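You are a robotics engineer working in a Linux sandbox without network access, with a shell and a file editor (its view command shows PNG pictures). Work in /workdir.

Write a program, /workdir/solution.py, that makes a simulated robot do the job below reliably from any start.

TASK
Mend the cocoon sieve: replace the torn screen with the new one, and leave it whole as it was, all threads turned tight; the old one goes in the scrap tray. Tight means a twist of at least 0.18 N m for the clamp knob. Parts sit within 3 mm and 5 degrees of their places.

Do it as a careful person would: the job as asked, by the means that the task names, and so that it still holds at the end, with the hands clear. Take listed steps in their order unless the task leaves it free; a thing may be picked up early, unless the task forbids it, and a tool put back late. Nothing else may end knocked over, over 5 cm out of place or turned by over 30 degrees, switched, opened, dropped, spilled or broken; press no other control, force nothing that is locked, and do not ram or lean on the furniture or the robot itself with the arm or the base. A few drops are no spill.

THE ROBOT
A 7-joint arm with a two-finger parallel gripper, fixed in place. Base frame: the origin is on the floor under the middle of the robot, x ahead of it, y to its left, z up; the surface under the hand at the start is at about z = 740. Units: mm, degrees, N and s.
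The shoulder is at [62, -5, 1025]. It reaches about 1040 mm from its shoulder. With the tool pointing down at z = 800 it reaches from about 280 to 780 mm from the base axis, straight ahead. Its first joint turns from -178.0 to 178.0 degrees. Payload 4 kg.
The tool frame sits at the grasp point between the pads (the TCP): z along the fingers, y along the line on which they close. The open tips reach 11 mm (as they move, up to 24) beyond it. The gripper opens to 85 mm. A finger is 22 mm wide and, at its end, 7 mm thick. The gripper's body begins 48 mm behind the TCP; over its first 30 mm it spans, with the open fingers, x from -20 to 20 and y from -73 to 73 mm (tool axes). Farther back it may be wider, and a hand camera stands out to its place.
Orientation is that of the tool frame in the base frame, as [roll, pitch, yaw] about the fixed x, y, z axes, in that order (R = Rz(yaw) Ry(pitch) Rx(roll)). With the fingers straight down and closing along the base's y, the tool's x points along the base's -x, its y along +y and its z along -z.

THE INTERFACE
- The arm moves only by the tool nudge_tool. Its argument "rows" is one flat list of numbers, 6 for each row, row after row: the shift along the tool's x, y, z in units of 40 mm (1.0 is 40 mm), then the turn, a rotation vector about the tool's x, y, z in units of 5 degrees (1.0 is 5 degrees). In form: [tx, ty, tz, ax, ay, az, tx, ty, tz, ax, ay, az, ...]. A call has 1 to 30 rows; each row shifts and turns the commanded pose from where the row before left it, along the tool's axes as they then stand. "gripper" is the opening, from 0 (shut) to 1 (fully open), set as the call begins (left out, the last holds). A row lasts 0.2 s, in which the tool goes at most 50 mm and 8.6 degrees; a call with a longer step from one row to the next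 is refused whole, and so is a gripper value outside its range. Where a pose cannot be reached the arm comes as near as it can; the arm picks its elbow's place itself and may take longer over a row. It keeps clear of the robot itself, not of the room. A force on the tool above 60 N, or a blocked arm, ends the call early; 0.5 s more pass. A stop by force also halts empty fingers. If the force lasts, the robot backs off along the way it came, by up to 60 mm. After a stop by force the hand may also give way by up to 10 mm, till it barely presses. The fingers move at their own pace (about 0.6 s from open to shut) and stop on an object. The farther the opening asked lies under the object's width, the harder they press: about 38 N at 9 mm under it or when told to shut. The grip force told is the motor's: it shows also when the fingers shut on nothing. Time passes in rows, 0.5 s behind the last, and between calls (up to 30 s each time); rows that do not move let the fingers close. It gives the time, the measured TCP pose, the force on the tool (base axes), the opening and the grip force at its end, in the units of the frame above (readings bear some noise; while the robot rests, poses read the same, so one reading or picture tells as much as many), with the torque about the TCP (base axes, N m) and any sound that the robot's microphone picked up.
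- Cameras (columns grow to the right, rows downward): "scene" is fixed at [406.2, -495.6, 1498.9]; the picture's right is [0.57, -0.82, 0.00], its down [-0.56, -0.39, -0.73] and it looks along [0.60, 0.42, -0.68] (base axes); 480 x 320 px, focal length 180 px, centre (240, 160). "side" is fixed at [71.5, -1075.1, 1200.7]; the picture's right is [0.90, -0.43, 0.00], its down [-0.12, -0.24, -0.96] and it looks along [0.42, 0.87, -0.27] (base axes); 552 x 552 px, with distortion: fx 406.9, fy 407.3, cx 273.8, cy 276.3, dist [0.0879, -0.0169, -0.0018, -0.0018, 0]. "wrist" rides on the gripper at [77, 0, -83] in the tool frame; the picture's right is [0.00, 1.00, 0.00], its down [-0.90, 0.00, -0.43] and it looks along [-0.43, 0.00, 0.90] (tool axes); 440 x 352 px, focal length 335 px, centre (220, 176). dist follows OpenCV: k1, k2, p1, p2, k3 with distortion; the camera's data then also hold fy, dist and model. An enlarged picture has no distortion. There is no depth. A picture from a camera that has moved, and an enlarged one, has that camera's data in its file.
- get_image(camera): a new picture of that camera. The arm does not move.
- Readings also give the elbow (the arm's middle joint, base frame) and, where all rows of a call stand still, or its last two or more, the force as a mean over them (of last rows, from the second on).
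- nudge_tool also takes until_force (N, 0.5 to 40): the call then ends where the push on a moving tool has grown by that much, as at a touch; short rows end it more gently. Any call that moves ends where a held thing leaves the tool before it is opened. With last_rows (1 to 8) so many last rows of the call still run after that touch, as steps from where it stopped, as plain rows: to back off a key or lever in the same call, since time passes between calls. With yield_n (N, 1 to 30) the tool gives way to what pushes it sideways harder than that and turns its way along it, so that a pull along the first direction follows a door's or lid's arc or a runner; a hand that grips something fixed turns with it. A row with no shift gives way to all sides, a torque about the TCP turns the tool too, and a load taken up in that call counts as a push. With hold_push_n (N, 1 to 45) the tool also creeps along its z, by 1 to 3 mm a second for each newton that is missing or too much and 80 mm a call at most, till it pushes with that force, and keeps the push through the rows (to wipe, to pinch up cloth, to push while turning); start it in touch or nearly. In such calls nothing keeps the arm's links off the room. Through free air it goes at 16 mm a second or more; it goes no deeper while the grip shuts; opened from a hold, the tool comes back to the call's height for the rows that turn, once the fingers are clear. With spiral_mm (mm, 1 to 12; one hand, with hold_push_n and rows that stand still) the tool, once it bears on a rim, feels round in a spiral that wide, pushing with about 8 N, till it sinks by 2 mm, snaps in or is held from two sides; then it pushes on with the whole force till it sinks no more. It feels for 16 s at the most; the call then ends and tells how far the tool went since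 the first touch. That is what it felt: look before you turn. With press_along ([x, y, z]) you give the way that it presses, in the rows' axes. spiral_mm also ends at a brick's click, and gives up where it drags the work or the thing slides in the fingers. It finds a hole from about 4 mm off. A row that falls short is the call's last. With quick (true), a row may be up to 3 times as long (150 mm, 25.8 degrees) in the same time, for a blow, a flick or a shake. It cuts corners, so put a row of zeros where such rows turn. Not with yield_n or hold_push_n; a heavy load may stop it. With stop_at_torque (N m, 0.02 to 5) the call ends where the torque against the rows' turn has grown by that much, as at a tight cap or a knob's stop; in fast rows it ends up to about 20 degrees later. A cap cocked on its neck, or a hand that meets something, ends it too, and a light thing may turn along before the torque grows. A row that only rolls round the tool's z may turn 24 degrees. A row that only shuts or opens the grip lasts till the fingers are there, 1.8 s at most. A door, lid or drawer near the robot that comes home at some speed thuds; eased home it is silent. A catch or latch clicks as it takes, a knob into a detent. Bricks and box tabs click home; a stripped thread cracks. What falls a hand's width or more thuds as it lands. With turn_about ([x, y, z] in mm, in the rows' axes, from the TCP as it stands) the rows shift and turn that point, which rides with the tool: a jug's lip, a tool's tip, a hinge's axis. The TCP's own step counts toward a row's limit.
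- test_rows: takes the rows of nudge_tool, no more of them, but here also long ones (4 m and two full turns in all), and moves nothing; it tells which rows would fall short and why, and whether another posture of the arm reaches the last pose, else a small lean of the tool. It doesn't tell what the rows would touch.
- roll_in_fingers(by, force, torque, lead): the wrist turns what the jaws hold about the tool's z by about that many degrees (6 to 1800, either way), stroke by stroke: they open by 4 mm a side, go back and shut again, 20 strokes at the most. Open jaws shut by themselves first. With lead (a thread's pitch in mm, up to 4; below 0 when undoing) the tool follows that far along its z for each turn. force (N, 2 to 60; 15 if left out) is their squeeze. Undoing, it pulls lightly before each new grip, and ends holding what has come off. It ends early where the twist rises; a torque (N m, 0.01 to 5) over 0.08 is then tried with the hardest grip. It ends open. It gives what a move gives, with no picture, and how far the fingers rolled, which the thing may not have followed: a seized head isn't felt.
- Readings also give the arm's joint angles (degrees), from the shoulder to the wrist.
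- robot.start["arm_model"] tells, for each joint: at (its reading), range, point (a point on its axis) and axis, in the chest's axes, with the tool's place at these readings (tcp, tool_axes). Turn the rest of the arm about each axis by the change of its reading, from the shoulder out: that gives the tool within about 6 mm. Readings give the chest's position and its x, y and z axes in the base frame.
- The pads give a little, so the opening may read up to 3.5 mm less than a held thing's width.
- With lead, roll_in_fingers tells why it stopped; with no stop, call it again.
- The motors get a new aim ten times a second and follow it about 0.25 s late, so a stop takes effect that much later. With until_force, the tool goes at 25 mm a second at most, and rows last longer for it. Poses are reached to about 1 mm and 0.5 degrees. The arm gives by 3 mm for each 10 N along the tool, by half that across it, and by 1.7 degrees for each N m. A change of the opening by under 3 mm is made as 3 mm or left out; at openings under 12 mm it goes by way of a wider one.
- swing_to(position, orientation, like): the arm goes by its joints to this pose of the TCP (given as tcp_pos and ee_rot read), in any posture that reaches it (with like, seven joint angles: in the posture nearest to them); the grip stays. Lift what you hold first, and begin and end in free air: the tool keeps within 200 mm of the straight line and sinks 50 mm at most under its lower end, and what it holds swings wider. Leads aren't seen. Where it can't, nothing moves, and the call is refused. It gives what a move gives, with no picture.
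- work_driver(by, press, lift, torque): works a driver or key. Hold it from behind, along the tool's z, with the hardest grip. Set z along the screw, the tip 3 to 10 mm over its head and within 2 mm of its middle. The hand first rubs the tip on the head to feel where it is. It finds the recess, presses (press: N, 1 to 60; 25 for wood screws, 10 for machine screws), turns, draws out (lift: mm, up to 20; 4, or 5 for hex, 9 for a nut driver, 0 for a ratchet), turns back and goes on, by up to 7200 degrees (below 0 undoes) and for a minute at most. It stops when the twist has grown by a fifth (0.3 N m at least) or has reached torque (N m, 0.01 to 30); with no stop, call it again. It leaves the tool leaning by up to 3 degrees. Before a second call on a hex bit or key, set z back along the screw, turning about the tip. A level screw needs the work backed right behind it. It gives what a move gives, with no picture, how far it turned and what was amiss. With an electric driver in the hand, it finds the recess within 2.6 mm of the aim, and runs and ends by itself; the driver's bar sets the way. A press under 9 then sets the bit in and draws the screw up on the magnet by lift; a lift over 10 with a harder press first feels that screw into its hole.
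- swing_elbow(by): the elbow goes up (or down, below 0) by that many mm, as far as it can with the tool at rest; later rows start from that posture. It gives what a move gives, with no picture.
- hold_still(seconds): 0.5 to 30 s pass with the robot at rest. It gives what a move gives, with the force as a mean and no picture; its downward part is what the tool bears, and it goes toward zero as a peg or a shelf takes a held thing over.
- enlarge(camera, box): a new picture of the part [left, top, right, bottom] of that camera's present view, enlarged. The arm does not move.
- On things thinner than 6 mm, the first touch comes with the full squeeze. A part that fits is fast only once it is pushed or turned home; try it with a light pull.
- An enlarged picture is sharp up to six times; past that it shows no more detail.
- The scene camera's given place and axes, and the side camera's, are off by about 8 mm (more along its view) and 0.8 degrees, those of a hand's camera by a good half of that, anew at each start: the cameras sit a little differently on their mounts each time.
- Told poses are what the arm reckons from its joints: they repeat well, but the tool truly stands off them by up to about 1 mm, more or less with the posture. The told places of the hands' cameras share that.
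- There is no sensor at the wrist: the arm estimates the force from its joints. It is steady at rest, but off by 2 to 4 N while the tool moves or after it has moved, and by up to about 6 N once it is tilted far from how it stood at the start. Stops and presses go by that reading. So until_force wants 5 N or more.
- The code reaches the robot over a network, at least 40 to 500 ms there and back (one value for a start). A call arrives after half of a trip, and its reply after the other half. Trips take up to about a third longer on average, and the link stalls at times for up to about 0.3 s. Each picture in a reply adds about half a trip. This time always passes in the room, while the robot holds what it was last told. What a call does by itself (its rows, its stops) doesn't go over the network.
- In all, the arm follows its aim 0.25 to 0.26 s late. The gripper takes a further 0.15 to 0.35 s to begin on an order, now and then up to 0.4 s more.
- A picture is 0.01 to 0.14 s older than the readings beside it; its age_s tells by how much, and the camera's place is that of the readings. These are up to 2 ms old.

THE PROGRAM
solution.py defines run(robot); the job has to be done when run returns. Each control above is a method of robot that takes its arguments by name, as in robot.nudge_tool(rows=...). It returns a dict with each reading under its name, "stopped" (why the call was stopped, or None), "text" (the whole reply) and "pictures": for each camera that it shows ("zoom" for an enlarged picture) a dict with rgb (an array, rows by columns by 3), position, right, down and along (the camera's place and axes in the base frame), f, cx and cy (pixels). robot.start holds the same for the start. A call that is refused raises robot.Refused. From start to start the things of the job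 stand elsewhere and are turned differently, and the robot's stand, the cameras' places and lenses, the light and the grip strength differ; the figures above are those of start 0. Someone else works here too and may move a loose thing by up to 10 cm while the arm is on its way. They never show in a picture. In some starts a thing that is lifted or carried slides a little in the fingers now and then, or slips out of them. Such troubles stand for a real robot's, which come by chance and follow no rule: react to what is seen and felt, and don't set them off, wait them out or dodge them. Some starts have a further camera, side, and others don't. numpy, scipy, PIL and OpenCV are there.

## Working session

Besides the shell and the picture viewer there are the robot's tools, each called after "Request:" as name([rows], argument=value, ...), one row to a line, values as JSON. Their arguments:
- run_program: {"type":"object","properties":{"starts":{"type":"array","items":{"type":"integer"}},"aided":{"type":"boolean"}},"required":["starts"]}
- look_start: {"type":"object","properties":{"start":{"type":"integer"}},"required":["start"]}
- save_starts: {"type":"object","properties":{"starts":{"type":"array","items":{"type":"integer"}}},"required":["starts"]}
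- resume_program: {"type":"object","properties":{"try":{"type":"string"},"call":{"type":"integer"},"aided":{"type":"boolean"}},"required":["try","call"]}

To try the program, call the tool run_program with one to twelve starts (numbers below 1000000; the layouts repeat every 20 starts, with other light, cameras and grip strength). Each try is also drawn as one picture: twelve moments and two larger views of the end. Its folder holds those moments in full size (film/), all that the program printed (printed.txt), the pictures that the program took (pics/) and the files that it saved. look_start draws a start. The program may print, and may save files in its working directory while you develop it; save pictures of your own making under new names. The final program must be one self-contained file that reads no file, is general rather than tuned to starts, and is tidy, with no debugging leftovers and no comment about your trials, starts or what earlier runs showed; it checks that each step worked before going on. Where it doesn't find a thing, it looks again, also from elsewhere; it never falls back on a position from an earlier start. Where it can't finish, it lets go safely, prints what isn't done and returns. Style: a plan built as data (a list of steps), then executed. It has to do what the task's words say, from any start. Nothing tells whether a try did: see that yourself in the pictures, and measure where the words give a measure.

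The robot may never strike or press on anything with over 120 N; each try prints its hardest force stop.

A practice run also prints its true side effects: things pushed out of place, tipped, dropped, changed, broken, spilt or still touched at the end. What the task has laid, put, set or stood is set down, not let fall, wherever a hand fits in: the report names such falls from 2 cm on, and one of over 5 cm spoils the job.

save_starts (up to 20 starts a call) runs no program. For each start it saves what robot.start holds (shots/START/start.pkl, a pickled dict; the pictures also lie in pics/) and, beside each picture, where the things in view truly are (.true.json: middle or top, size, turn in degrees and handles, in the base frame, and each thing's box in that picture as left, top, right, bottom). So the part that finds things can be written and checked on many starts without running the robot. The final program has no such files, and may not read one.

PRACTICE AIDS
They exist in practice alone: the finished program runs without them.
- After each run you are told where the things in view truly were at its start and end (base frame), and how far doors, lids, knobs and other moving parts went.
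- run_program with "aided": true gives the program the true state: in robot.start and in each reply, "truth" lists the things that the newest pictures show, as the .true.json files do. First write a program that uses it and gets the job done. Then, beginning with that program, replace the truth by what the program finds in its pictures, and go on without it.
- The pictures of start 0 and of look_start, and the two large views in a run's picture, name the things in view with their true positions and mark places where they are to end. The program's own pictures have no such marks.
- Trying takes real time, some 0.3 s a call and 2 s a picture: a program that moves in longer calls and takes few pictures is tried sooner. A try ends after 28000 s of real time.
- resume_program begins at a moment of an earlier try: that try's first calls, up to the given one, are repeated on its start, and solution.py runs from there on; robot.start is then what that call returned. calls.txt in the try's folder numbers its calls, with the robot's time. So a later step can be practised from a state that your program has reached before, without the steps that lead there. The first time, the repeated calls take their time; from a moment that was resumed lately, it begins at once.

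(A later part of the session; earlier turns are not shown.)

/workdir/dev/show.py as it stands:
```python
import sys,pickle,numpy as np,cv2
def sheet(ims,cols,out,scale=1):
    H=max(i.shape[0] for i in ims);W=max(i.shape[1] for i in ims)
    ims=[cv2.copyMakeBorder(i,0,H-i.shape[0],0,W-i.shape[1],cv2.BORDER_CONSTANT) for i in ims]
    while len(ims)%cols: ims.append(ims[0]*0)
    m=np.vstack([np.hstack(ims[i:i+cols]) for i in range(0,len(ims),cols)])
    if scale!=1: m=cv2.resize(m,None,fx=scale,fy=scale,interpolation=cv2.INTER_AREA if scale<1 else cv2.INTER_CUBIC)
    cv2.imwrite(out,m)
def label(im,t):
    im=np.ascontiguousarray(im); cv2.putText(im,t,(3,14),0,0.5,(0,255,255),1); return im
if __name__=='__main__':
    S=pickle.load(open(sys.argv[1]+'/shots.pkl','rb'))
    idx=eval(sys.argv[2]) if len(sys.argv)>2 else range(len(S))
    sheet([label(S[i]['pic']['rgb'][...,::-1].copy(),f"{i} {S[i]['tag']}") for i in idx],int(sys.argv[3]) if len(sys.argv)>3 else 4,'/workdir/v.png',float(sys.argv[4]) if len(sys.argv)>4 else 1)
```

```bash
cd /workdir && cat src/g_job.py
```

```text
# ---------------------------------------------------------------- the job

PITCH, THREAD = 1.0, 6.0                    # a knob's pitch, and the length that it runs on its stud
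SNUG, TIGHT, FIRM = 0.2, 0.26, 0.33         # N m as read: a knob is on its seat, is tight, needs no more
UNDO, DO_UP = -60, 60                       # the wrist's roll at which a stroke begins
UPRIGHT, LEANS = (0,), (0, 20, 40, 55, 65)
TRIES = 4


class Job(Bench):
    """The steps of the repair. Each takes up the work from wherever a mishap left it."""

    # ---- gripping and letting go

    def reach_for(self, part, tool):
        """From above a part, lower the open fingers round it."""
        self.arm.go(shift(0, 0, 20) @ tool, step=25)
        if self.arm.feel(tool) > 3:
            raise Trouble(f"the fingers met something on the way to the {part.name}")

    def clasp(self, part, grasp):
        if abs(self.arm.grip(0) - grasp.thickness) > 4:
            raise Trouble(f"the fingers missed the {part.name}")
        self.held, self.grasp, self.in_hand = part, grasp, inv(grasp.tool)

    def check_grip(self):
        if self.arm.opening < self.grasp.thickness - 4:
            raise Trouble(f"the {self.held.name} has left the fingers")

    def look_over(self, part, grasp):
        """Hover over a grasp, far enough back to see a screen's end, and see just where the part is."""
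        back = 90 if grasp.thickness == WALL and not grasp.lean else 0
        self.travel(shift(0, 0, 70) @ self.place_of(part) @ grasp.tool @ shift(-back), gripper=grasp.opening / 85)
        return self.locate(part)

    def take(self, part, grasp):
        """Go to a part, see where it is and grip it."""
        if grasp is None:
            raise Trouble(f"the {part.name} is out of reach")
        tool = self.look_over(part, grasp) @ grasp.tool
        self.reach_for(part, tool)
        self.clasp(part, grasp)
        self.in_hand = shift(*carry(inv(self.arm.pose), tool[:3, 3]) * [1, 0, 1]) @ inv(grasp.tool)

    def lift(self, height):
        part = self.held
        if self.arm.feel(shift(0, 0, height) @ self.arm.pose, step=5, force=8):
            raise Trouble(f"the {part.name} does not lift")
        if part in self.fitted:
            self.fitted.remove(part)
        self.loose.pop(part, None)

    def check_hold(self):
        """See just how the held part sits in the fingers."""
        part, view = self.held, self.look()
        give = np.array([4, 0.3, 0.5, 0, 0, 0] if part in KNOBS else [4, 0.5, 3, 0.02, 0.1, 0.3])
        pose, agreement = max((self.eye.fit(part, [view], view.tool @ self.in_hand, give, spans)
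                               for spans in ((4, 2, 1.5), (16, 8, 4, 2, 1.5))), key=lambda fit: fit[1])
        if agreement < 0.5 or norm((pose - view.tool @ self.in_hand)[:3, 3]) > 2.5:
            raise Trouble(f"the {part.name} has slid in the fingers")
        self.in_hand = inv(view.tool) @ pose

    def let_go(self):
        self.arm.grip(self.grasp.opening)
        self.held = None
        self.arm.try_go(shift(0, 0, 30) @ self.arm.pose, step=15)

    def set_down(self, pose):
        """Lower the held part to this pose, till what is under it takes its weight."""
        part, tool = self.held, pose @ inv(self.in_hand)
        self.travel(shift(0, 0, 45) @ tool)
        near = shift(0, 0, 3) @ tool        # a screen that hangs askew touches early, and swings level under a push
        if self.arm.feel(near, step=5) > 8 and self.arm.feel(near, force=18) > 18:
            raise Trouble(f"something is in the way of the {part.name}")
        if not self.arm.reading["stopped"]:
            self.arm.feel(shift(0, 0, -1.5) @ tool, step=1, force=5)
        self.loose[part] = pose
        self.let_go()
        self.look_over(part, self.grasp)

    def park(self):
        """Lay the held part on the table. A knob leaves the large places to the screens that come after it."""
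        kept = {}
        if self.held in KNOBS and TORN in self.fitted:
            for part in (FRAME, YELLOW, GREEN):
                grasp, _ = self.best_grasp(wall_grasps(), self.seat(part))
                kept[part] = self.find_room(part, grasp, self.seat(part), kept)
        self.set_down(self.find_room(self.held, self.grasp, self.arm.pose @ self.in_hand, kept))

    def pick_up(self, part, leans, *goals):
        """Take a part from the table, in a grasp that will also do at its goal."""
        self.take(part, self.best_grasp(grasps_of(part, leans), self.loose[part], *goals)[0])
        self.lift(30)

    def fetch(self, part):
        """Move a part to where the upright hand can take it, unless it lies so already."""
        if self.best_grasp(grasps_of(part), self.loose[part], self.seat(part))[0] is None:
            self.pick_up(part, LEANS)
            self.park()

    # ---- the sieve as a whole

    def slide_sieve(self, goal):
        """Slide the closed sieve along the table to this pose."""
        if np.any([footprint(shift(*share * (goal - self.pan)[:3, 3]) @ self.pan, PAN.half, 0) & self.taken(self.loose, 0)
                   for share in np.linspace(0.25, 1, 4)]):
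            raise Trouble("something lies in the sieve's way")
        move = goal @ inv(self.pan)
        grasps = [grasp for grasp in wall_grasps() if min(self.arm.leeway(move @ self.seat(FRAME) @ grasp.tool)) > 10]
        self.take(FRAME, self.best_grasp(grasps, self.seat(FRAME))[0])
        self.held = None
        free = self.arm.drag(goal @ inv(self.pan) @ self.arm.pose)
        self.note(FRAME, self.arm.pose @ self.in_hand)
        self.let_go()
        self.look_over(FRAME, self.grasp)
        if not free:
            raise Trouble("the sieve does not slide")

    def draw_in(self):
        """Draw the sieve nearer if the hand cannot stand upright over both knobs."""
        inward = self.arm.point(-1, self.arm.polar(self.pan[:3, 3])[1], 0) - self.arm.point(0, 0, 0)
        shifts = [shift(*length * inward) for length in range(0, 500, 5)]
        spare = np.array([min(self.arm.leeway(one @ self.seat(knob) @ knob_grasp(0).tool)[0] for knob in KNOBS)
                          for one in shifts])
        if spare[0] < 28:
            self.slide_sieve(shifts[np.argmax(spare > 40)] @ self.pan)

    def put_back(self):
        """Slide the sieve back to where it stood, if the work has moved it."""
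        def astray():
            studs = [[STUD_X, 0, 0], [-STUD_X, 0, 0]]
            return norm(carry(self.pan, studs) - carry(self.home, studs), axis=1).max()

        self.look_over(FRAME, self.best_grasp(wall_grasps(), self.seat(FRAME))[0])
        for _ in range(3):
            if astray() > 2:
                self.slide_sieve(self.home)
        if astray() > 20:
            raise Trouble("the sieve is not back in its place")

    # ---- knobs

    def over_knob(self, knob, roll):
        """The tool's pose that grips a knob which is screwed home, with the wrist rolled so far."""
        seat = self.seat(knob)
        return seat @ knob_grasp(self.arm.polar(seat[:3, 3])[1] + roll - yaw_of(seat)).tool

    def gauge(self, knob, roll):
        """See a knob on its stud from two sides. Returns the tool's pose that grips it, and its height over its seat."""
        views, seat = [], self.seat(knob)
        for one in (roll - 180 * np.sign(roll), roll):
            self.travel(shift(0, 0, 54) @ self.over_knob(knob, one), gripper=(2 * KNOB_R + 16) / 85)
            views.append(self.look())
        first = self.sight(knob, views[-1:], shift(0, 0, THREAD / 2) @ seat, give=LEVEL * [1, 1, 10, 0, 0, 0])
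        pose, agreement = self.eye.fit(knob, views, seat if first is None else first, np.array([5, 5, 5, 0, 0, 0]), (14, 7, 3, 1.5))
        if agreement < 0.5:
            raise Trouble(f"the {knob.name} is not where it should be")
        offset = pose[:3, 3] - seat[:3, 3]
        return shift(*offset) @ self.over_knob(knob, roll), offset[2]

    def wind(self, knob, sense, **options):
        """Turn the gripped knob along its thread, stroke by stroke, till it comes off or is tight."""
        turned, lowest = 0.0, self.over_knob(knob, 0)[2, 3] + 2
        while not self.arm.call("roll_in_fingers", by=sense * 720, lead=sense * PITCH, **options):
            turned += max(abs(self.arm.reading["fingers rolled"]), 180)
            if turned > 360 * (THREAD + 3) / PITCH:
                raise Trouble(f"the {knob.name} does not follow its thread")
            x, y, z = self.arm.pose[:3, 3]      # keep the hand upright and its finger tips off the frame
            self.arm.go(hand([x, y, max(z, lowest)], heading_of(self.arm.pose)))
        self.check_grip()

    def unscrew(self, knob):
        """Undo a knob till it comes off its stud, and lay it on the table."""
        if knob in self.loose:
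            return
        self.draw_in()
        self.reach_for(knob, self.gauge(knob, UNDO)[0])
        self.clasp(knob, knob_grasp(0))
        self.wind(knob, -1, force=30)
        if self.arm.opening > self.grasp.thickness + 4:
            raise Trouble(f"the {knob.name} has not come off")
        self.arm.grip(0)
        self.lift(15)
        self.park()

    def set_on_stud(self, knob):
        """Bring a knob from the table to the start of its thread."""
        self.fetch(knob)
        self.pick_up(knob, UPRIGHT)
        self.in_hand = self.in_hand @ self.grasp.tool @ inv(knob_grasp(0).tool)
        self.grasp = knob_grasp(0)
        heading = heading_of(self.over_knob(knob, DO_UP))
        across = heading + wrap(yaw_of(self.pan) + 90 - heading, 180)      # so that both ends of the frame show
        self.travel(hand(self.seat(FRAME)[:3, 3] + [0, 0, 115], across))
        self.locate(FRAME)
        self.travel(shift(0, 0, STUD_PIN + 15) @ self.over_knob(knob, DO_UP))
        self.check_hold()
        start = shift(0, 0, THREAD) @ self.over_knob(knob, DO_UP) @ inv(self.in_hand @ self.grasp.tool)
        self.arm.feel(shift(0, 0, 2) @ start, step=1.5)
        for search in ({}, {"spiral_mm": 3}):
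            if self.arm.pose[2, 3] > start[2, 3] + 4:
                self.arm.send(np.zeros((5, 6)), hold_push_n=8, **search)
                self.arm.send([[0, 0, -2, 0, 0, 0]] * 2, until_force=12)
        aim, play = self.arm.centre(self.arm.pose, 2.5)
        if play > 3.5:
            raise Trouble(f"the {knob.name} does not go onto its stud")
        start[:2, 3] = aim[:2, 3]
        self.arm.feel(shift(0, 0, -1) @ start, step=1.5)
        self.fitted.append(knob)

    def screw_on(self, knob):
        """Run a knob down its stud till it is snug."""
        self.draw_in()
        if knob in self.fitted:
            self.reach_for(knob, self.gauge(knob, DO_UP)[0])
            self.clasp(knob, knob_grasp(0))
        else:
            self.set_on_stud(knob)
        self.wind(knob, 1, force=20, torque=SNUG)
        self.let_go()
        if self.gauge(knob, DO_UP)[1] > 1.5:
            raise Trouble(f"the {knob.name} is not home")

    def turn_home(self, knob):
        """Give a snug knob up to a sixth of a turn in small steps. Returns the twist that it bore, as read at rest."""
        self.reach_for(knob, self.gauge(knob, -10)[0])
        idle, twists, borne = np.mean([self.arm.roll(-10) for _ in range(6)]), [], 0.0
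        self.clasp(knob, knob_grasp(0))
        while len(twists) < 30 and borne < FIRM:
            twists.append(self.arm.roll(2) - idle)
            self.check_grip()
            borne = max(borne, sum(twists[-5:]) / 5)
        self.let_go()
        return borne

    def tighten(self, knob):
        """Tighten a knob. The other has to be on, or the screens would tip instead of being clamped."""
        for _ in range(3):
            if knob in self.fitted and self.turn_home(knob) > TIGHT:
                return
            self.screw_on(knob)
        raise Trouble(f"the {knob.name} does not come tight")

    # ---- screens

    def slip_on(self, part):
        """Wiggle the held screen onto the studs' pins, centre it on them by feel, and lower it onto its seat."""
        tips = STUD_TOP + part.height - seat_height(part)
        self.travel(shift(0, 0, tips + 18) @ self.seat(part) @ inv(self.in_hand))
        self.check_hold()
        tool = self.seat(part) @ inv(self.in_hand)
        wiggle = [shift(*carry(turn("z", 137.5 * index), [1.3, 0, tips + height])) @ tool
                  for index, height in enumerate(np.arange(1.5, -3, -0.35))]
        aim = shift(0, 0, tips - 7) @ tool
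        self.arm.go(shift(0, 0, tips + 3) @ tool, *wiggle, aim, step=1.6, until_force=15)
        for _ in range(5):
            aim, _ = self.arm.centre(aim, 3.5)
            tool[:2, 3] = aim[:2, 3]
            if not self.arm.feel(shift(0, 0, -STUD_PIN) @ aim, step=1.5):
                self.arm.feel(shift(0, 0, -1.5) @ tool, step=4, force=12)
                high = (self.arm.pose - tool)[2, 3]     # it may be down all the same, if it has shifted in the fingers
                if high < 3 or high < 12 and self.sight(part, [self.look()], self.seat(part), 6) is not None:
                    return
            self.arm.go(aim, step=4, until_force=30)
        raise Trouble(f"the {part.name} sticks on the studs")

    def take_off(self, part):
        self.take(part, self.best_grasp(wall_grasps(), self.seat(part))[0])
        self.lift(STUD_TOP + part.height - seat_height(part) + 8)

    def remove(self, part):
        """Lift the frame or a screen off the studs and lay it on the table."""
        if part in self.fitted:
            self.take_off(part)
            self.park()

    def scrap(self, part):
        """Lay a screen in the scrap tray."""
        def place(end=0):
            return self.loose[TRAY] @ flat(0, 0, TRAY_FLOOR + part.height - TRAY.height, end)

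        def in_tray():
            return part in self.loose and np.all(abs(carry(inv(place()), self.loose[part][:3, 3])[:2]) < 30)

        self.overlook(TRAY)
        if in_tray():
            return
        if part in self.fitted:
            self.take_off(part)
            if min(self.strain(place(end), self.grasp) for end in (0, 180)) == np.inf:
                self.park()
        if not self.held:
            self.pick_up(part, LEANS, same_way(place(), self.loose[part]))
        self.set_down(min(place(0), place(180), key=lambda pose: self.strain(pose, self.grasp)))
        self.overlook(TRAY)
        if not in_tray():
            raise Trouble(f"the {part.name} is not in the tray")

    def put_on(self, part):
        """Lower a screen or the frame over the studs onto the sieve."""
        if part not in self.fitted:
            self.fetch(part)
            self.pick_up(part, UPRIGHT, self.seat(part))
            beside = self.seat(part) @ self.grasp.tool @ shift(5, 125 * np.sign(self.in_hand[1, 3]))
            self.travel(self.arm.raised(beside, self.table + CLEAR))     # where the camera sees the sieve past the screen
            self.check_hold()
            self.locate(self.top)
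            self.slip_on(part)
            self.fitted.append(part)
            self.let_go()
        self.look_over(part, self.grasp)

    # ---- mishaps

    def is_seated(self, part, last):
        """Whether a part that was lost at this pose shows on its seat. A knob may have dragged the sieve along."""
        if norm((last - self.seat(part))[:2, 3]) < (80 if part in KNOBS else 15):
            with suppress(Trouble):
                if part in KNOBS:
                    self.survey()
                    self.gauge(part, 90)
                else:
                    self.look_over(part, self.grasp)
                return True
        return False

    def free_hand(self):
        """Lay down what the hand still holds, or find out whether what it lost lies on its seat."""
        part = self.held
        if part is None:
            if self.arm.reading["grasp_force"] > 1:
                self.arm.grip(min(self.arm.opening + 16, 85))
        elif abs(self.arm.grip(0) - self.grasp.thickness) > 4:
            last = self.arm.pose @ self.in_hand
            self.held = None
            self.fitted = [other for other in self.fitted if other is not part]
            self.loose.pop(part, None)
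            if self.is_seated(part, last):
                self.fitted.append(part)
            else:
                self.loose[part] = last
        elif part in self.fitted or part in self.loose:
            over = (self.arm.pose @ self.in_hand - self.place_of(part))[2, 3]
            self.arm.feel(shift(0, 0, -over - 1.5) @ self.arm.pose)
            self.let_go()
        elif self.arm.feel(self.arm.raised(self.arm.pose, self.table + CLEAR), step=5, force=20):
            raise Trouble(f"the {part.name} does not lift")
        else:
            self.park()

    def attempt(self, step, *parts):
        """Do a step. After a mishap, free the hand, look over the table and go at it again."""
        for count in range(TRIES):
            try:
                if count:
                    self.free_hand()
                    self.survey()
                elif self.arm.twist > 40:
                    self.arm.straighten(self.table + HIGH)
                step(self, *parts)
                return True
            except Trouble as trouble:
                print(f"Trouble: {trouble}.")
        return False

    def stand_clear(self):
        self.arm.go(self.arm.raised(self.arm.pose, self.table + CLEAR + 80))

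    def give_up(self):
        """Put down what the hand holds, right under it if there is no better place, and stand clear."""
        with suppress(Trouble):
            self.free_hand()
        with suppress(Trouble):
            if self.held:
                self.arm.feel(shift(0, 0, self.table - self.arm.pose[2, 3]) @ self.arm.pose, step=5)
                self.let_go()
            self.stand_clear()


PLAN = [
    (Job.survey,), (Job.touch_table,), (Job.calibrate,), (Job.draw_in,), (Job.fetch, NEW),
    (Job.unscrew, KNOBS[0]), (Job.unscrew, KNOBS[1]),
    (Job.remove, FRAME), (Job.remove, YELLOW), (Job.remove, GREEN), (Job.scrap, TORN),
    (Job.put_on, NEW), (Job.put_on, GREEN), (Job.put_on, YELLOW), (Job.put_on, FRAME),
    (Job.screw_on, KNOBS[0]), (Job.screw_on, KNOBS[1]), (Job.tighten, KNOBS[1]), (Job.tighten, KNOBS[0]),
    (Job.put_back,), (Job.stand_clear,),
]


def describe(step, *parts):
    return " ".join([step.__name__.replace("_", " "), *(part.name for part in parts)])


def run(robot):
    job = Job(robot)
    for index, step in enumerate(PLAN):
        if not job.attempt(*step):
            job.give_up()
            print("Not done:", ", ".join(describe(*left) for left in PLAN[index:]))
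            return
    print("The sieve is mended.")
```

```bash
cd /workdir && cat dev/tail.py dev/lg.py dev/tr.py dev/pics.py dev/st.py dev/x7.py dev/build.py dev/edit.py; ls runs | tail -20
```

```text
# ================= development harness
import pickle, time as _time, traceback, base64, zlib, sys as _sys
np.set_printoptions(precision=2, suppress=True, linewidth=250)
PARTS = {p.name: p for p in (FRAME, YELLOW, GREEN, TORN, NEW, TRAY, PAN, KNOB_PAIR, *KNOBS)}
class _P(pickle.Pickler):
    def persistent_id(s, o):
        return o.name if isinstance(o, Part) else ('G', o.tool.tolist(), float(o.thickness), float(o.lean)) if isinstance(o, Grasp) else None
class _U(pickle.Unpickler):
    def persistent_load(s, n): return PARTS[n] if isinstance(n, str) else Grasp(np.array(n[1]), *n[2:])
def _dump(o):
    import io; f = io.BytesIO(); _P(f).dump(o); return zlib.compress(f.getvalue())
def _load(b):
    import io; return _U(io.BytesIO(zlib.decompress(b))).load()
LOG = []
def log(*a):
    LOG.append(' '.join(str(x) for x in a))
def _callers():
    f = _sys._getframe(2); out = []
    while f:
        if isinstance(f.f_locals.get('self'), Job) and f.f_code.co_name not in ('g', 'attempt'): out.append(f.f_code.co_name)
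        f = f.f_back
    return '<'.join(out[:4])
_ti = Exception.__init__
def _tinit(self, *a): _ti(self, *a); log('!!!! TROUBLE', *a)
Trouble.__init__ = _tinit
class Spy:
    def __init__(s, robot):
        s._r = robot; s.start = robot.start; s.Refused = robot.Refused; s.n = 0; s.meta = []; s.truth = {}; s.job = None
    def __getattr__(s, name):
        def call(**kw):
            r = getattr(s._r, name)(**kw); s.n += 1
            k = dict(kw)
            if 'rows' in k:
                rows = np.reshape(k.pop('rows'), (-1, 6)); k['n'] = len(rows); k['sum'] = (rows.sum(0) * [40, 40, 40, 5, 5, 5]).round(1).tolist()
            if 'gripper' in k: k['gripper'] = round(float(k['gripper']) * 85)
            k = {a: (round(float(b), 2) if isinstance(b, (float, np.floating)) else b) for a, b in k.items()}
            if r.get('pictures'):
                j = s.job
                s.meta.append(dict(n=s.n, tag=_callers(), kw=kw, opening=j.arm.opening, truth=r.get('truth'), held=j.held.name if j.held else None, in_hand=j.in_hand, pan=j.pan, table=j.table, mount=j.eye.mount, colour=j.eye.table_colour, stack=[p.name for p in j.fitted], loose={p.name: v for p, v in j.loose.items()}))
                tr = []
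                for t in r.get('truth') or []:
                    if 'centre' in t and any(w in t['name'] for w in ('screen', 'clamp', 'pan', 'tray')):
                        v = (t['name'], *t['centre'], t['yaw'], t.get('tilt'))
                        if v not in s.truth: s.truth[v] = 1; tr.append(' '.join(str(x) for x in v))
                log(f'#{s.n} pic{len(s.meta) - 1}', _callers(), k if name != 'get_image' else '', ('TRUTH ' + '; '.join(tr)) if tr else '')
            elif 'tcp_pos' in r:
                extra = [x[:160] for x in r['text'].split('\n') if not x.startswith(('time', 'tcp_pos', 'ee_rot', 'force:', 'moment', 'width', 'grasp_f', 'joint', 'elbow', 'chest', 'mean force', 'stopped in row'))]
                log(f'#{s.n} t{r["time"]}', _callers(), name if name != 'nudge_tool' else '', k, r['tcp_pos'], r['ee_rot'], 'F', r['force'], 'M', r['moment'], 'w', r['width'], 'J', [round(x) for x in r['joint angles']], ('STOP ' + r["stopped"][:200]) if r['stopped'] else '', extra or '')
            else: log(f'#{s.n}', name, k, r['text'][:300])
            return r
        return call
def _wrap(cls, name, fmt):
    f = getattr(cls, name)
    def g(self, *a, **k):
        r = f(self, *a, **k); log('     ', name, fmt(self, a, r)); return r
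    g.__name__ = name
    setattr(cls, name, g)
def _pp(p): return 'None' if p is None else f'{p[:3, 3]} yaw {yaw_of(p):.2f} tilt {change_of(inv(flat(0, 0, 0, yaw_of(p))) @ p)[3:5]}'
_wrap(Eye, 'fit', lambda s, a, r: f'{a[0].name} {_pp(r[0])} q {r[1]:.2f}')
_wrap(Eye, 'spot', lambda s, a, r: f'{a[0].name} {_pp(r[0])} s {r[1]:.2f}')
_wrap(Eye, 'calibrate', lambda s, a, r: f'{_pp(r)} mount {change_of(inv(MOUNT) @ s.mount)}')
_wrap(Job, 'check_hold', lambda s, a, r: f'slid {change_of(s.grasp.tool @ s.in_hand)}' if s.held else '')
_wrap(Job, 'gauge', lambda s, a, r: f'rise {r[1]:.2f}')
_wrap(Job, 'turn_home', lambda s, a, r: f'borne {r:.2f}')
_fp = Arm.centre
def _fpl(self, aim, *a):
    r = _fp(self, aim, *a); log('      centre', change_of(inv(aim) @ r[0])[:2], 'play', round(r[1], 1), 'res', change_of(inv(r[0]) @ self.pose)[:2]); return r
Arm.centre = _fpl
_go = Arm.try_go
def _tg(self, *goals, **k):
    r = _go(self, *goals, **k); e = self.pose[:3, 3] - goals[-1][:3, 3]
    if 'slip_on' in _callers2(): log('      err', e, change_of(self.pose @ inv(goals[-1]))[3:])
    return r
def _callers2():
    f = _sys._getframe(1); out = []
    while f: out.append(f.f_code.co_name); f = f.f_back
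    return out
Arm.try_go = _tg
SKIP = ('robot', 'arm', 'eye', 'survey_views')
def _state(job): return _dump(({k: v for k, v in vars(job).items() if k not in SKIP}, vars(job.eye)))
def _finish(spy, states):
    open('log.txt', 'w').write('\n'.join(LOG) + '\n')
    pickle.dump(dict(meta=spy.meta, states=states), open('meta.pkl', 'wb'))
def run(robot):
    if 'arm_model' not in robot.start: robot.start['arm_model'] = ARM_MODEL
    spy = Spy(robot); job = spy.job = Job(spy); states = {}; first = 0
    if RESUME:
        first, blob = RESUME; a, b = _load(base64.b64decode(blob)); vars(job).update(a); vars(job.eye).update(b)
    try:
        if 'experiment' in globals(): return experiment(job, first)
        for i, (step, *args) in enumerate(PLAN):
            if i < first: continue
            if i >= LAST: break
            states[i] = (spy.n, _state(job)); log(f'==== step {i} after call {spy.n}', step.__name__, [getattr(a, 'name', a) for a in args])
            if not job.attempt(step, *args): job.give_up(); raise Trouble('gave up at step %d' % i)
            states[i + 1] = (spy.n, _state(job))
            if 'after' in globals(): after(job, i)
        print('DONE')
    except Exception as e:
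        log(traceback.format_exc()); print('FAILED', repr(e)[:200])
    finally:
        _finish(spy, states)
import sys,re
# compact log: run, regex for lines, optional step range
def short(l):
    l=re.sub(r"\{|\}|'|\[|\]|,",'',l); l=re.sub(r' J (-?\d+ ){6}-?\d+',lambda m:m[0] if 'J' in sys.argv[4:] else '',l); l=re.sub(r'(\w+)<\S+',r'\1',l); l=re.sub(r'TRUTH.*',lambda m:m[0] if 'T' in sys.argv[4:] else '',l)
    l=re.sub(r' t\d+\.\d+',lambda m:m[0] if 't' in sys.argv[4:] else '',l); l=re.sub(r'tilt \S+ +\S+ ','',l) if 'tilt' not in sys.argv[4:] else l
    l=l.replace('until_force:','uf').replace('gripper:','g').replace('sum:','').replace('n: ','n').replace('0.0 ','0 ').replace('-0 ','0 ')
    return re.sub(r' +',' ',l).strip()[:260]
a,b=(int(x) for x in sys.argv[3].split('-'))
n=0
for l in open(f'/workdir/runs/{sys.argv[1]}/log.txt'):
    m=re.match(r'#(\d+)',l)
    if m: n=int(m[1])
    if a<=n<=b and re.search(sys.argv[2],l): print(short(l))
import sys,glob,re,subprocess
# the lines before each trouble
k=int(sys.argv[2]) if len(sys.argv)>2 else 4
src=open('/workdir/dev/lg.py').read(); argv=sys.argv; sys.argv=[0,0,0,0,'J']; exec(src[:src.index('a,b=')])
for run in sorted(glob.glob(f'/workdir/runs/{argv[1]}*')):
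    L=open(run+'/log.txt').read().split('\n')
    for i,l in enumerate(L):
        if 'TROUBLE' in l:
            print('--',run[-12:],l[13:])
            for x in L[max(0,i-k):i]: print('   ',re.sub(r'the force on the tool changed.*','',short(x))[:200])
import sys,glob,json,pickle,numpy as np,cv2,time
sys.path.insert(0,'/workdir/dev')
from show import sheet,label
exec(''.join(open(f).read() for f in sorted(glob.glob('/workdir/src/*.py'))))
np.set_printoptions(precision=2,suppress=True,linewidth=200)
class Run:
    def __init__(s,run):
        s.M=pickle.load(open(f'/workdir/runs/{run}/meta.pkl','rb'))['meta']
        f=sorted(glob.glob(f'/workdir/runs/{run}/pics/*.png'),key=lambda x:int(x.split('/')[-1].split('_')[0]))
        s.files=f[-len(s.M):] if s.M else []
    def bgr(s,i): return cv2.imread(s.files[i])
    def pic(s,i):
        d=json.load(open(s.files[i][:-4]+'.json')); d['rgb']=s.bgr(i)[...,::-1]; return d
    def view(s,i,eye=None):
        m=s.M[i]
        if eye is None: eye=Eye(); eye.mount=m['mount']; eye.table_colour=m['colour']
        return View(eye,s.pic(i),m['opening'])
def draw(view,part,pose,k=2,tracer=None,span=3):
    im=cv2.resize(view.rgb[...,::-1].astype(np.uint8),None,fx=k,fy=k,interpolation=cv2.INTER_CUBIC)
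    im[cv2.resize(view.open,None,fx=k,fy=k,interpolation=cv2.INTER_NEAREST)==0,2]=90
    e=(tracer or trace_part)(view,part,pose,span)
    for p in view.project(carry(pose,e.points)): cv2.circle(im,tuple(int(v) for v in (p+.5)*k),1,(255,0,255),-1)
    for p,m in zip(e.pixels,e.misses(pose)):
        cv2.circle(im,tuple(int(v) for v in (p+.5)*k),1,(0,255,0) if abs(m)<.5 else (0,0,255),-1)
    return im
PARTS = {p.name: p for p in (FRAME, YELLOW, GREEN, TORN, NEW, TRAY, PAN, KNOB_PAIR, *KNOBS)}
if __name__=='__main__':
    ims=[]
    for a in sys.argv[3:]:
        r,idx=a.split(':');R=Run(r)
        ims+=[label(R.bgr(i),f"{r[4:]} {i} {R.M[i]['tag'][:30]}") for i in eval('['+idx+']')]
    sheet(ims,int(sys.argv[1]),'/workdir/v.png',float(sys.argv[2]))
import sys,glob,pickle
exec(''.join(open(f).read() for f in sorted(glob.glob('/workdir/src/*.py'))))
_t=open('/workdir/dev/tail.py').read(); exec(_t[:_t.index('LOG = []')])
def job_at(run,step):
    class R: start=pickle.load(open('/workdir/shots/0/start.pkl','rb')); Refused=KeyError
    j=Job(R); a,b=_load(pickle.load(open(f'/workdir/runs/{run}/meta.pkl','rb'))['states'][step][1]); vars(j).update(a); vars(j.eye).update(b); return j

_fp = Arm.centre
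def _fpl(self, aim, *a):
    r = _fp(self, aim, *a); log('X c', change_of(inv(aim) @ r[0])[:2], round(r[1], 1), 'res', change_of(inv(r[0]) @ self.pose)[:2]); return r
Arm.centre = _fpl
def experiment(job, first):
    a = job.arm; part = YELLOW
    m = MET
    job.held, job.in_hand, job.pan = part, np.array(m['in_hand']), np.array(m['pan'])
    job.grasp = wall_grasps()[0]
    pan = job.pan
    for dx, dy, dr in 2 * [(0, 0, 0), (1.2, 0, 0), (-1.2, 0, 0.3), (0, 2.8, 0), (1.4, 1.3, 0.3), (-1.4, 1.3, -0.3), (0, 1, 0.5), (0, 1, -0.5)]:
        job.pan = pan @ flat(dx, dy, 0, dr); log('X ====', dx, dy, dr)
        try: job.slip_on(part); log('X seated')
        except Trouble as t: log('X trouble', t)
        log('X lift', a.feel(a.raised(a.pose, 935), step=5, force=20))
import sys,glob,pickle,base64,argparse
ap=argparse.ArgumentParser();ap.add_argument('--resume');ap.add_argument('--step',type=int);ap.add_argument('--last',type=int,default=999);ap.add_argument('--extra');ap.add_argument('--final',action='store_true')
a=ap.parse_args()
src=''.join(open(f).read() for f in sorted(glob.glob('/workdir/src/*.py')))
if not a.final:
    res=None
    if a.resume:
        n,blob=pickle.load(open(f'/workdir/runs/{a.resume}/meta.pkl','rb'))['states'][a.step]
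        res=(a.step,base64.b64encode(blob).decode());print('resume at call (within that try)',n)
    am=pickle.load(open('/workdir/shots/0/start.pkl','rb'))['arm_model']
    import numpy as np; src+='\nARM_MODEL='+repr({k:np.asarray(v).tolist() for k,v in am.items()})
    src+=f'\nRESUME={res!r}\nLAST={a.last}\n'+open('/workdir/dev/tail.py').read()
    if a.extra: src+=open(a.extra).read()
open('/workdir/solution.py','w').write(src);compile(src,'solution.py','exec')

def sub(path,a,b):
    s=open(path).read(); assert a in s,(path,a); open(path,'w').write(s.replace(a,b))
def between(path,a,b,new):
    s=open(path).read(); i=s.index(a); j=s.index(b,i) if b else len(s); open(path,'w').write(s[:i]+new+s[j:])
H,P,C,A,G,B,J=['/workdir/src/'+f+'.py' for f in 'a_head b_parts c_eye d_arm e_grasp f_bench g_job'.split()]
029_start90
030_start82
030_start88
030_start89
030_start90
031_start89
032_start89
032_start90
033_start89
034_start89
035_start89
035_start90
036_start82
036_start87
036_start88
036_start89
036_start91
036_start92
036_start93
036_start94
```

```bash
cd /workdir && python3 dev/tr.py 036_start92 14 | cut -c1-260; python3 dev/tr.py 036_start88 14 | cut -c1-260
```

```text
-- /036_start92 the fingers met something on the way to the new screen
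    #142 pic30 look
    spot torn screen 643.04 -66.88 764.97 yaw -64.55 s 0.36
    fit torn screen 643.98 -67.41 765.63 yaw -64.50 q 0.97
    #143 travel g 85 n11 36.1 89.6 -212.4 12.4 25.7 -56.2 610.6 -62.5 1060.3 179.8 -25.6 -6.5 F 2.1 0.7 -0.5 M -0.47 0.26 0.2 w 85.3 J 1 16 10 90 -4 48 4
    #144 pic31 look
    spot scrap tray 645.16 -66.76 773.97 yaw 115.45 s 0.98
    fit scrap tray 644.32 -67.12 773.5 yaw 115.45 q 1.00
    ==== step 11 after call 144 put_on new screen
    #145 travel g 24 n16 -243.1 241.0 188.3 21.4 -25.4 -93.5 614.4 -451.5 842.2 -179.7 0 90.3 F 1.3 -1.5 -1.7 M 0.06 0.03 -0.13 w 24.8 J -41 73 -12 17 11 90 128
    #146 pic32 look
    spot new screen 704.35 -406.65 761.9 yaw 90.00 s 0.30
    fit new screen 705. -407.78 761.84 yaw 88.79 tilt 0. -0. q 1.00
    #147 reach_for n4 62.9 40.6 48.7 -0.3 0 1.5 655.5 -389.4 793.7 179.7 0.3 88.6 F 1.8 -0.8 -0.8 M -0.03 0.22 -0.15 w 24.8 J -36 72 -11 28 11 80 119
    #148 reach_for uf 6.0 n8 0.7 -1.2 21.0 0.3 0.3 -0.2 655.0 -388.1 782.3 -180 -0.4 88.7 F 1.6 -0.7 -3.1 M -0.21 0.18 0.13 w 24.5 J -36 74 -11 27 11 80 119 STOP stopped in row 7: 
-- /036_start92 not found: sieve pan
    #180 pic47 look
    #181 travel g 85 n5 -8.7 -191.2 -1.8 4.7 -0.2 -24.7 497.8 38.4 1120.2 -179.7 -10.1 5.1 F 1.1 0.3 -0.7 M -0.25 0.17 0.17 w 85.3 J -2 10 -8 83 1 77 -1
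    #182 pic48 look
    #183 travel g 85 n5 -7.1 -191.5 -0.1 4.0 -0.1 -24.6 440.6 219.8 1119.5 179.6 -9.7 30.3 F 1.7 -1.4 -0.3 M -0.01 0.23 0.09 w 85.3 J 15 11 -19 82 5 78 -4
    #184 pic49 look
    spot sieve pan 366. -66. 783.9 yaw 51.00 s 0.46
    spot new screen 684. -501. 761.9 yaw 87.00 s 0.86
    spot scrap tray 645. -69. 774.9 yaw 114.00 s 0.90
    spot first clamp knob 354. 144. 754.9 yaw 0.00 s 0.92
    spot second clamp knob 282. -228. 754.9 yaw 0.00 s 0.92
    spot clamp frame 450. -240. 755.9 yaw 51.00 s 0.84
    spot yellow screen 510. 168. 761.9 yaw 51.00 s 0.89
    spot green screen 495. -444. 761.9 yaw 51.00 s 0.84
    spot torn screen 645. -69. 761.9 yaw 117.00 s 0.83
-- /036_start92 not found: sieve pan
    #216 pic64 look
    #217 travel g 85 n5 -7.1 -190.9 -0.1 4.3 -0.1 -24.5 498.4 37.9 1120.8 179.8 -10 5.1 F 2.8 0.7 -0.8 M -0.19 0.35 0.28 w 85.3 J 12 10 8 83 -2 78 2
    #218 pic65 look
    #219 travel g 85 n5 -7.9 -191.8 -0.9 4.5 0 -24.6 442.8 219.0 1120.4 -179.9 -10.1 30.2 F 2.3 -0.6 -0.2 M -0.09 0.5 0.29 w 85.3 J 30 10 0 83 0 77 1
    #220 pic66 look
    spot sieve pan 363. -66. 783.9 yaw 51.00 s 0.46
    spot new screen 684. -501. 761.9 yaw 87.00 s 0.86
    spot scrap tray 645. -69. 774.9 yaw 114.00 s 0.90
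    spot first clamp knob 354. 144. 754.9 yaw 0.00 s 0.93
    spot second clamp knob 282. -228. 754.9 yaw 0.00 s 0.92
    spot clamp frame 450. -240. 755.9 yaw 51.00 s 0.84
    spot yellow screen 510. 168. 761.9 yaw 51.00 s 0.90
    spot green screen 495. -444. 761.9 yaw 51.00 s 0.83
    spot torn screen 645. -69. 761.9 yaw 117.00 s 0.83
-- /036_start92 not found: sieve pan
    #252 pic81 look
    #253 travel g 85 n5 -7.9 -191.4 -0.4 4.2 0 -24.6 499.1 37.6 1120.3 179.7 -10 5.3 F 1.1 -0.5 -0.5 M -0.02 0.1 0.1 w 85.3 J 14 10 11 83 -2 77 2
    #254 pic82 look
    #255 travel g 85 n5 -7.5 -192.5 -1.7 4.6 0.1 -24.4 441.7 220.8 1120.6 -179.7 -10.1 29.8 F 1.5 -0.9 -0.1 M 0 0.37 0.13 w 85.3 J 29 10 -1 83 0 77 0
    #256 pic83 look
    spot sieve pan 366. -66. 783.9 yaw 51.00 s 0.45
    spot new screen 684. -501. 761.9 yaw 87.00 s 0.86
    spot scrap tray 645. -69. 774.9 yaw 114.00 s 0.91
    spot first clamp knob 354. 144. 754.9 yaw 0.00 s 0.93
    spot second clamp knob 282. -228. 754.9 yaw 0.00 s 0.92
    spot clamp frame 450. -240. 755.9 yaw 51.00 s 0.83
    spot yellow screen 510. 168. 761.9 yaw 51.00 s 0.90
    spot green screen 495. -444. 761.9 yaw 51.00 s 0.85
    spot torn screen 645. -69. 761.9 yaw 117.00 s 0.83
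-- /036_start92 gave up at step 11
    #254 pic82 look
    #255 travel g 85 n5 -7.5 -192.5 -1.7 4.6 0.1 -24.4 441.7 220.8 1120.6 -179.7 -10.1 29.8 F 1.5 -0.9 -0.1 M 0 0.37 0.13 w 85.3 J 29 10 -1 83 0 77 0
    #256 pic83 look
    spot sieve pan 366. -66. 783.9 yaw 51.00 s 0.45
    spot new screen 684. -501. 761.9 yaw 87.00 s 0.86
    spot scrap tray 645. -69. 774.9 yaw 114.00 s 0.91
    spot first clamp knob 354. 144. 754.9 yaw 0.00 s 0.93
    spot second clamp knob 282. -228. 754.9 yaw 0.00 s 0.92
    spot clamp frame 450. -240. 755.9 yaw 51.00 s 0.83
    spot yellow screen 510. 168. 761.9 yaw 51.00 s 0.90
    spot green screen 495. -444. 761.9 yaw 51.00 s 0.85
    spot torn screen 645. -69. 761.9 yaw 117.00 s 0.83
    !!!! TROUBLE not found: sieve pan
    #257 stand_clear n1 0 0 0 0 0 0 441.9 220.1 1120.9 -179.7 -10.1 29.7 F 1.6 -1.1 -0.1 M 0.03 0.39 0.13 w 85.3 J 29 10 -1 83 0 77 0
-- /036_start88 the first clamp knob has slid in the fingers
    spot first clamp knob 473.73 -325.02 754.58 yaw -108.10 s 0.94
    fit first clamp knob 473.74 -324.94 754.63 yaw -108.10 q 1.00
    #279 reach_for n2 0.9 1.8 49.8 -0.2 0 0.3 473.8 -324.6 787.5 -179.9 0 -108.2 F -0.8 1.2 2.2 M -0.2 0.08 0.02 w 44.0 J -24 47 24 89 -24 48 -51
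    #280 reach_for uf 6.0 n7 0.3 0 20.7 -0.1 0 -0.1 474.3 -324.3 766.5 -179.9 0.1 -108.2 F -0.7 1.6 1.8 M -0.03 -0.05 0.06 w 44.0 J -24 49 24 90 -25 46 -50
    #281 clasp g 0 n1 0 0 0 0 0 0 474.2 -324.4 766.5 179.8 0.1 -108.2 F 0.6 1.1 3.9 M 0.02 0.11 0.05 w 27.2 J -24 50 24 90 -25 46 -50
    #282 lift uf 8 n6 -0.1 0.1 -30 0 0 0 473.7 -324.2 796.3 179.9 0.1 -108.2 F -1.2 1.5 -0.4 M -0.32 -0.09 0.02 w 27.2 J -24 47 25 89 -24 50 -51
    #283 travel n28 -62.7 -195.4 -184.3 -0.1 0.3 -185.5 495.0 -50.3 981.2 179.9 0 77.5 F -0.5 0.5 0.8 M -0.05 -0.14 -0.03 w 26.9 J -19 22 -17 92 7 66 78
    #284 pic55 look
    spot clamp frame 495.36 -49.89 865.5 yaw -12.75 s 0.75
    fit clamp frame 494.78 -50.02 865.62 yaw -12.74 q 0.90
    #285 travel n5 16.0 91.0 60.9 0 -0.1 24.9 586.0 -69.8 920.1 180 0.1 52.5 F -0.9 1.8 1.8 M -0.28 -0.05 0.01 w 26.9 J -13 37 -10 79 6 65 55
    #286 pic56 look
    fit first clamp knob 584.92 -70.54 907.74 yaw 52.42 q 0.01
    fit first clamp knob 583.54 -72.56 908.55 yaw 52.42 q 0.50
-- /036_start88 the fingers missed the first clamp knob
    #312 travel g 85 n7 -8.7 -254.2 -5.3 12.7 0.2 -23.1 585.6 192.0 1209.5 179.7 -29.1 20.4 F -1.9 1.5 0.3 M -0.22 -0.2 -0.33 w 84.8 J 19 14 -1 68 0 69 0
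    #313 pic65 look
    spot clamp frame 495. -51. 865.5 yaw 168.00 s 0.83
    spot scrap tray 741. -84. 774.5 yaw 78.00 s 0.96
    spot second clamp knob 354. -144. 754.5 yaw 0.00 s 0.93
    spot torn screen 744. -84. 761.5 yaw 78.00 s 0.86
    spot first clamp knob 582. 72. 754.5 yaw 0.00 s 0.91
    #314 travel g 44 n11 -99.1 115.9 351.2 -4.8 -29.1 19.4 583.0 73.4 837.0 -179.9 0 -0.2 F -1.1 2.3 1.9 M -0.27 -0.04 -0.02 w 44.8 J 11 42 5 86 -5 52 -4
    #315 pic66 look
    spot first clamp knob 582.2 72.2 754.5 yaw 0.00 s 0.94
    fit first clamp knob 581.92 71.29 754.42 yaw 0.00 q 1.00
    #316 reach_for n2 -0.1 1.7 49.7 -0.2 0 -0.2 582.9 71.5 786.7 -179.9 0.2 0.4 F -0.7 0.2 1.8 M 0.01 0.02 0.05 w 44.8 J 10 46 5 88 -5 46 -3
    #317 reach_for uf 6.0 n7 -0.9 0.2 20.1 -0.1 0.2 0.4 581.7 71.0 766.8 179.9 0 0 F -1.9 0.1 3.4 M -0.14 -0.19 0.14 w 44.8 J 10 48 5 89 -5 43 -4
    #318 clasp g 0 n1 0 0 0 0 0 0 581.5 70.9 766.7 179.9 0 0 F -1.9 0.3 3.5 M -0.15 -0.19 0.14 w 0 J 10 48 5 89 -5 43 -4
-- /036_start88 the first clamp knob is out of reach
    #329 pic70 look
    #330 travel g 85 n4 115.3 -71.0 57.5 3.1 11.8 -7.1 356.5 -475.3 1209.6 179.8 -28.8 -58.0 F -3.0 1.8 0.9 M -0.08 -0.28 -0.2 w 85.1 J -33 15 36 68 -13 71 9
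    #331 pic71 look
    #332 travel g 85 n7 -6.6 -254.2 -4.7 12.7 0.1 -22.8 534.6 -297.5 1210.5 179.9 -28.9 -32.0 F -1.0 1.2 1.5 M 0.09 0.01 -0.26 w 85.1 J -15 14 24 68 -9 70 6
    #333 pic72 look
    #334 travel g 85 n7 -7.1 -255.3 -3.6 12.7 0.2 -22.8 617.3 -57.9 1209.3 180 -29.4 -6.1 F -1.8 1.6 2.6 M -0.1 0.01 -0.34 w 85.1 J 3 13 13 69 -4 69 3
    #335 pic73 look
    #336 travel g 85 n7 -7.0 -254.0 -4.2 12.6 -0.4 -22.9 585.9 192.0 1209.8 179.5 -28.9 20.3 F -2.6 0.7 0.7 M 0.02 -0.26 -0.44 w 85.1 J 21 14 1 68 0 70 0
    #337 pic74 look
    spot clamp frame 495. -51. 865.5 yaw 168.00 s 0.83
    spot scrap tray 741. -84. 774.5 yaw 78.00 s 0.94
    spot second clamp knob 354. -144. 754.5 yaw 0.00 s 0.92
    spot torn screen 744. -84. 761.5 yaw 78.00 s 0.85
    spot first clamp knob 645. 9. 754.5 yaw 0.00 s 0.92
-- /036_start88 the first clamp knob is out of reach
    #347 pic78 look
    #348 travel g 85 n4 115.8 -70.6 56.2 3.2 12.2 -7.1 357.4 -475.8 1210.5 179.9 -28.9 -58.2 F -1.1 1.3 3.3 M 0.21 0.18 -0.27 w 85.1 J -32 15 38 68 -14 71 9
    #349 pic79 look
    #350 travel g 85 n7 -7.6 -254.3 -4.5 12.7 0 -22.9 534.9 -298.6 1209.7 -179.7 -28.9 -32.2 F -2.8 0.7 1.2 M 0.17 -0.24 -0.15 w 85.1 J -12 14 29 68 -11 70 8
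    #351 pic80 look
    #352 travel g 85 n7 -7.8 -256.0 -3.4 12.4 0 -22.9 616.5 -57.1 1209.0 179.4 -29.0 -5.7 F -3.3 0.1 2.7 M 0.18 -0.23 -0.28 w 85.1 J 7 14 17 69 -5 70 4
    #353 pic81 look
    #354 travel g 85 n7 -5.4 -253.3 -5.0 12.9 0.1 -22.6 586.8 192.0 1210.2 -179.9 -29.0 20.3 F -0.5 0.3 0.5 M 0 0.03 -0.21 w 85.1 J 23 14 5 68 -2 70 2
    #355 pic82 look
    spot clamp frame 495. -51. 865.5 yaw 168.00 s 0.83
    spot scrap tray 741. -84. 774.5 yaw 78.00 s 0.96
    spot second clamp knob 354. -144. 754.5 yaw 0.00 s 0.92
    spot torn screen 744. -84. 761.5 yaw 78.00 s 0.86
    spot first clamp knob 645. 9. 754.5 yaw 0.00 s 0.92
-- /036_start88 gave up at step 15
    #349 pic79 look
    #350 travel g 85 n7 -7.6 -254.3 -4.5 12.7 0 -22.9 534.9 -298.6 1209.7 -179.7 -28.9 -32.2 F -2.8 0.7 1.2 M 0.17 -0.24 -0.15 w 85.1 J -12 14 29 68 -11 70 8
    #351 pic80 look
    #352 travel g 85 n7 -7.8 -256.0 -3.4 12.4 0 -22.9 616.5 -57.1 1209.0 179.4 -29.0 -5.7 F -3.3 0.1 2.7 M 0.18 -0.23 -0.28 w 85.1 J 7 14 17 69 -5 70 4
    #353 pic81 look
    #354 travel g 85 n7 -5.4 -253.3 -5.0 12.9 0.1 -22.6 586.8 192.0 1210.2 -179.9 -29.0 20.3 F -0.5 0.3 0.5 M 0 0.03 -0.21 w 85.1 J 23 14 5 68 -2 70 2
    #355 pic82 look
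    spot clamp frame 495. -51. 865.5 yaw 168.00 s 0.83
    spot scrap tray 741. -84. 774.5 yaw 78.00 s 0.96
    spot second clamp knob 354. -144. 754.5 yaw 0.00 s 0.92
    spot torn screen 744. -84. 761.5 yaw 78.00 s 0.86
    spot first clamp knob 645. 9. 754.5 yaw 0.00 s 0.92
    !!!! TROUBLE the first clamp knob is out of reach
    #356 stand_clear n1 0 0 0 0 0 0 587.6 192.6 1210 180 -29.1 20.2 F -2.6 0.9 1.5 M -0.13 -0.19 -0.32 w 85.1 J 24 14 5 68 -2 70 2
```

```bash
cd /workdir && python3 dev/pics.py 3 1.0 036_start92:33,34,35,36,44,45,46,47,48 && grep -h "spot sieve pan" runs/*/log.txt | awk '{print $NF}' | sort -n | uniq -c | head -50
```

```text
      2 0.42
      7 0.43
      3 0.44
      2 0.45
      8 0.46
      4 0.47
     10 0.48
      2 0.49
      1 0.50
      3 0.51
      2 0.52
      1 0.53
      3 0.55
      1 0.57
      2 0.58
```

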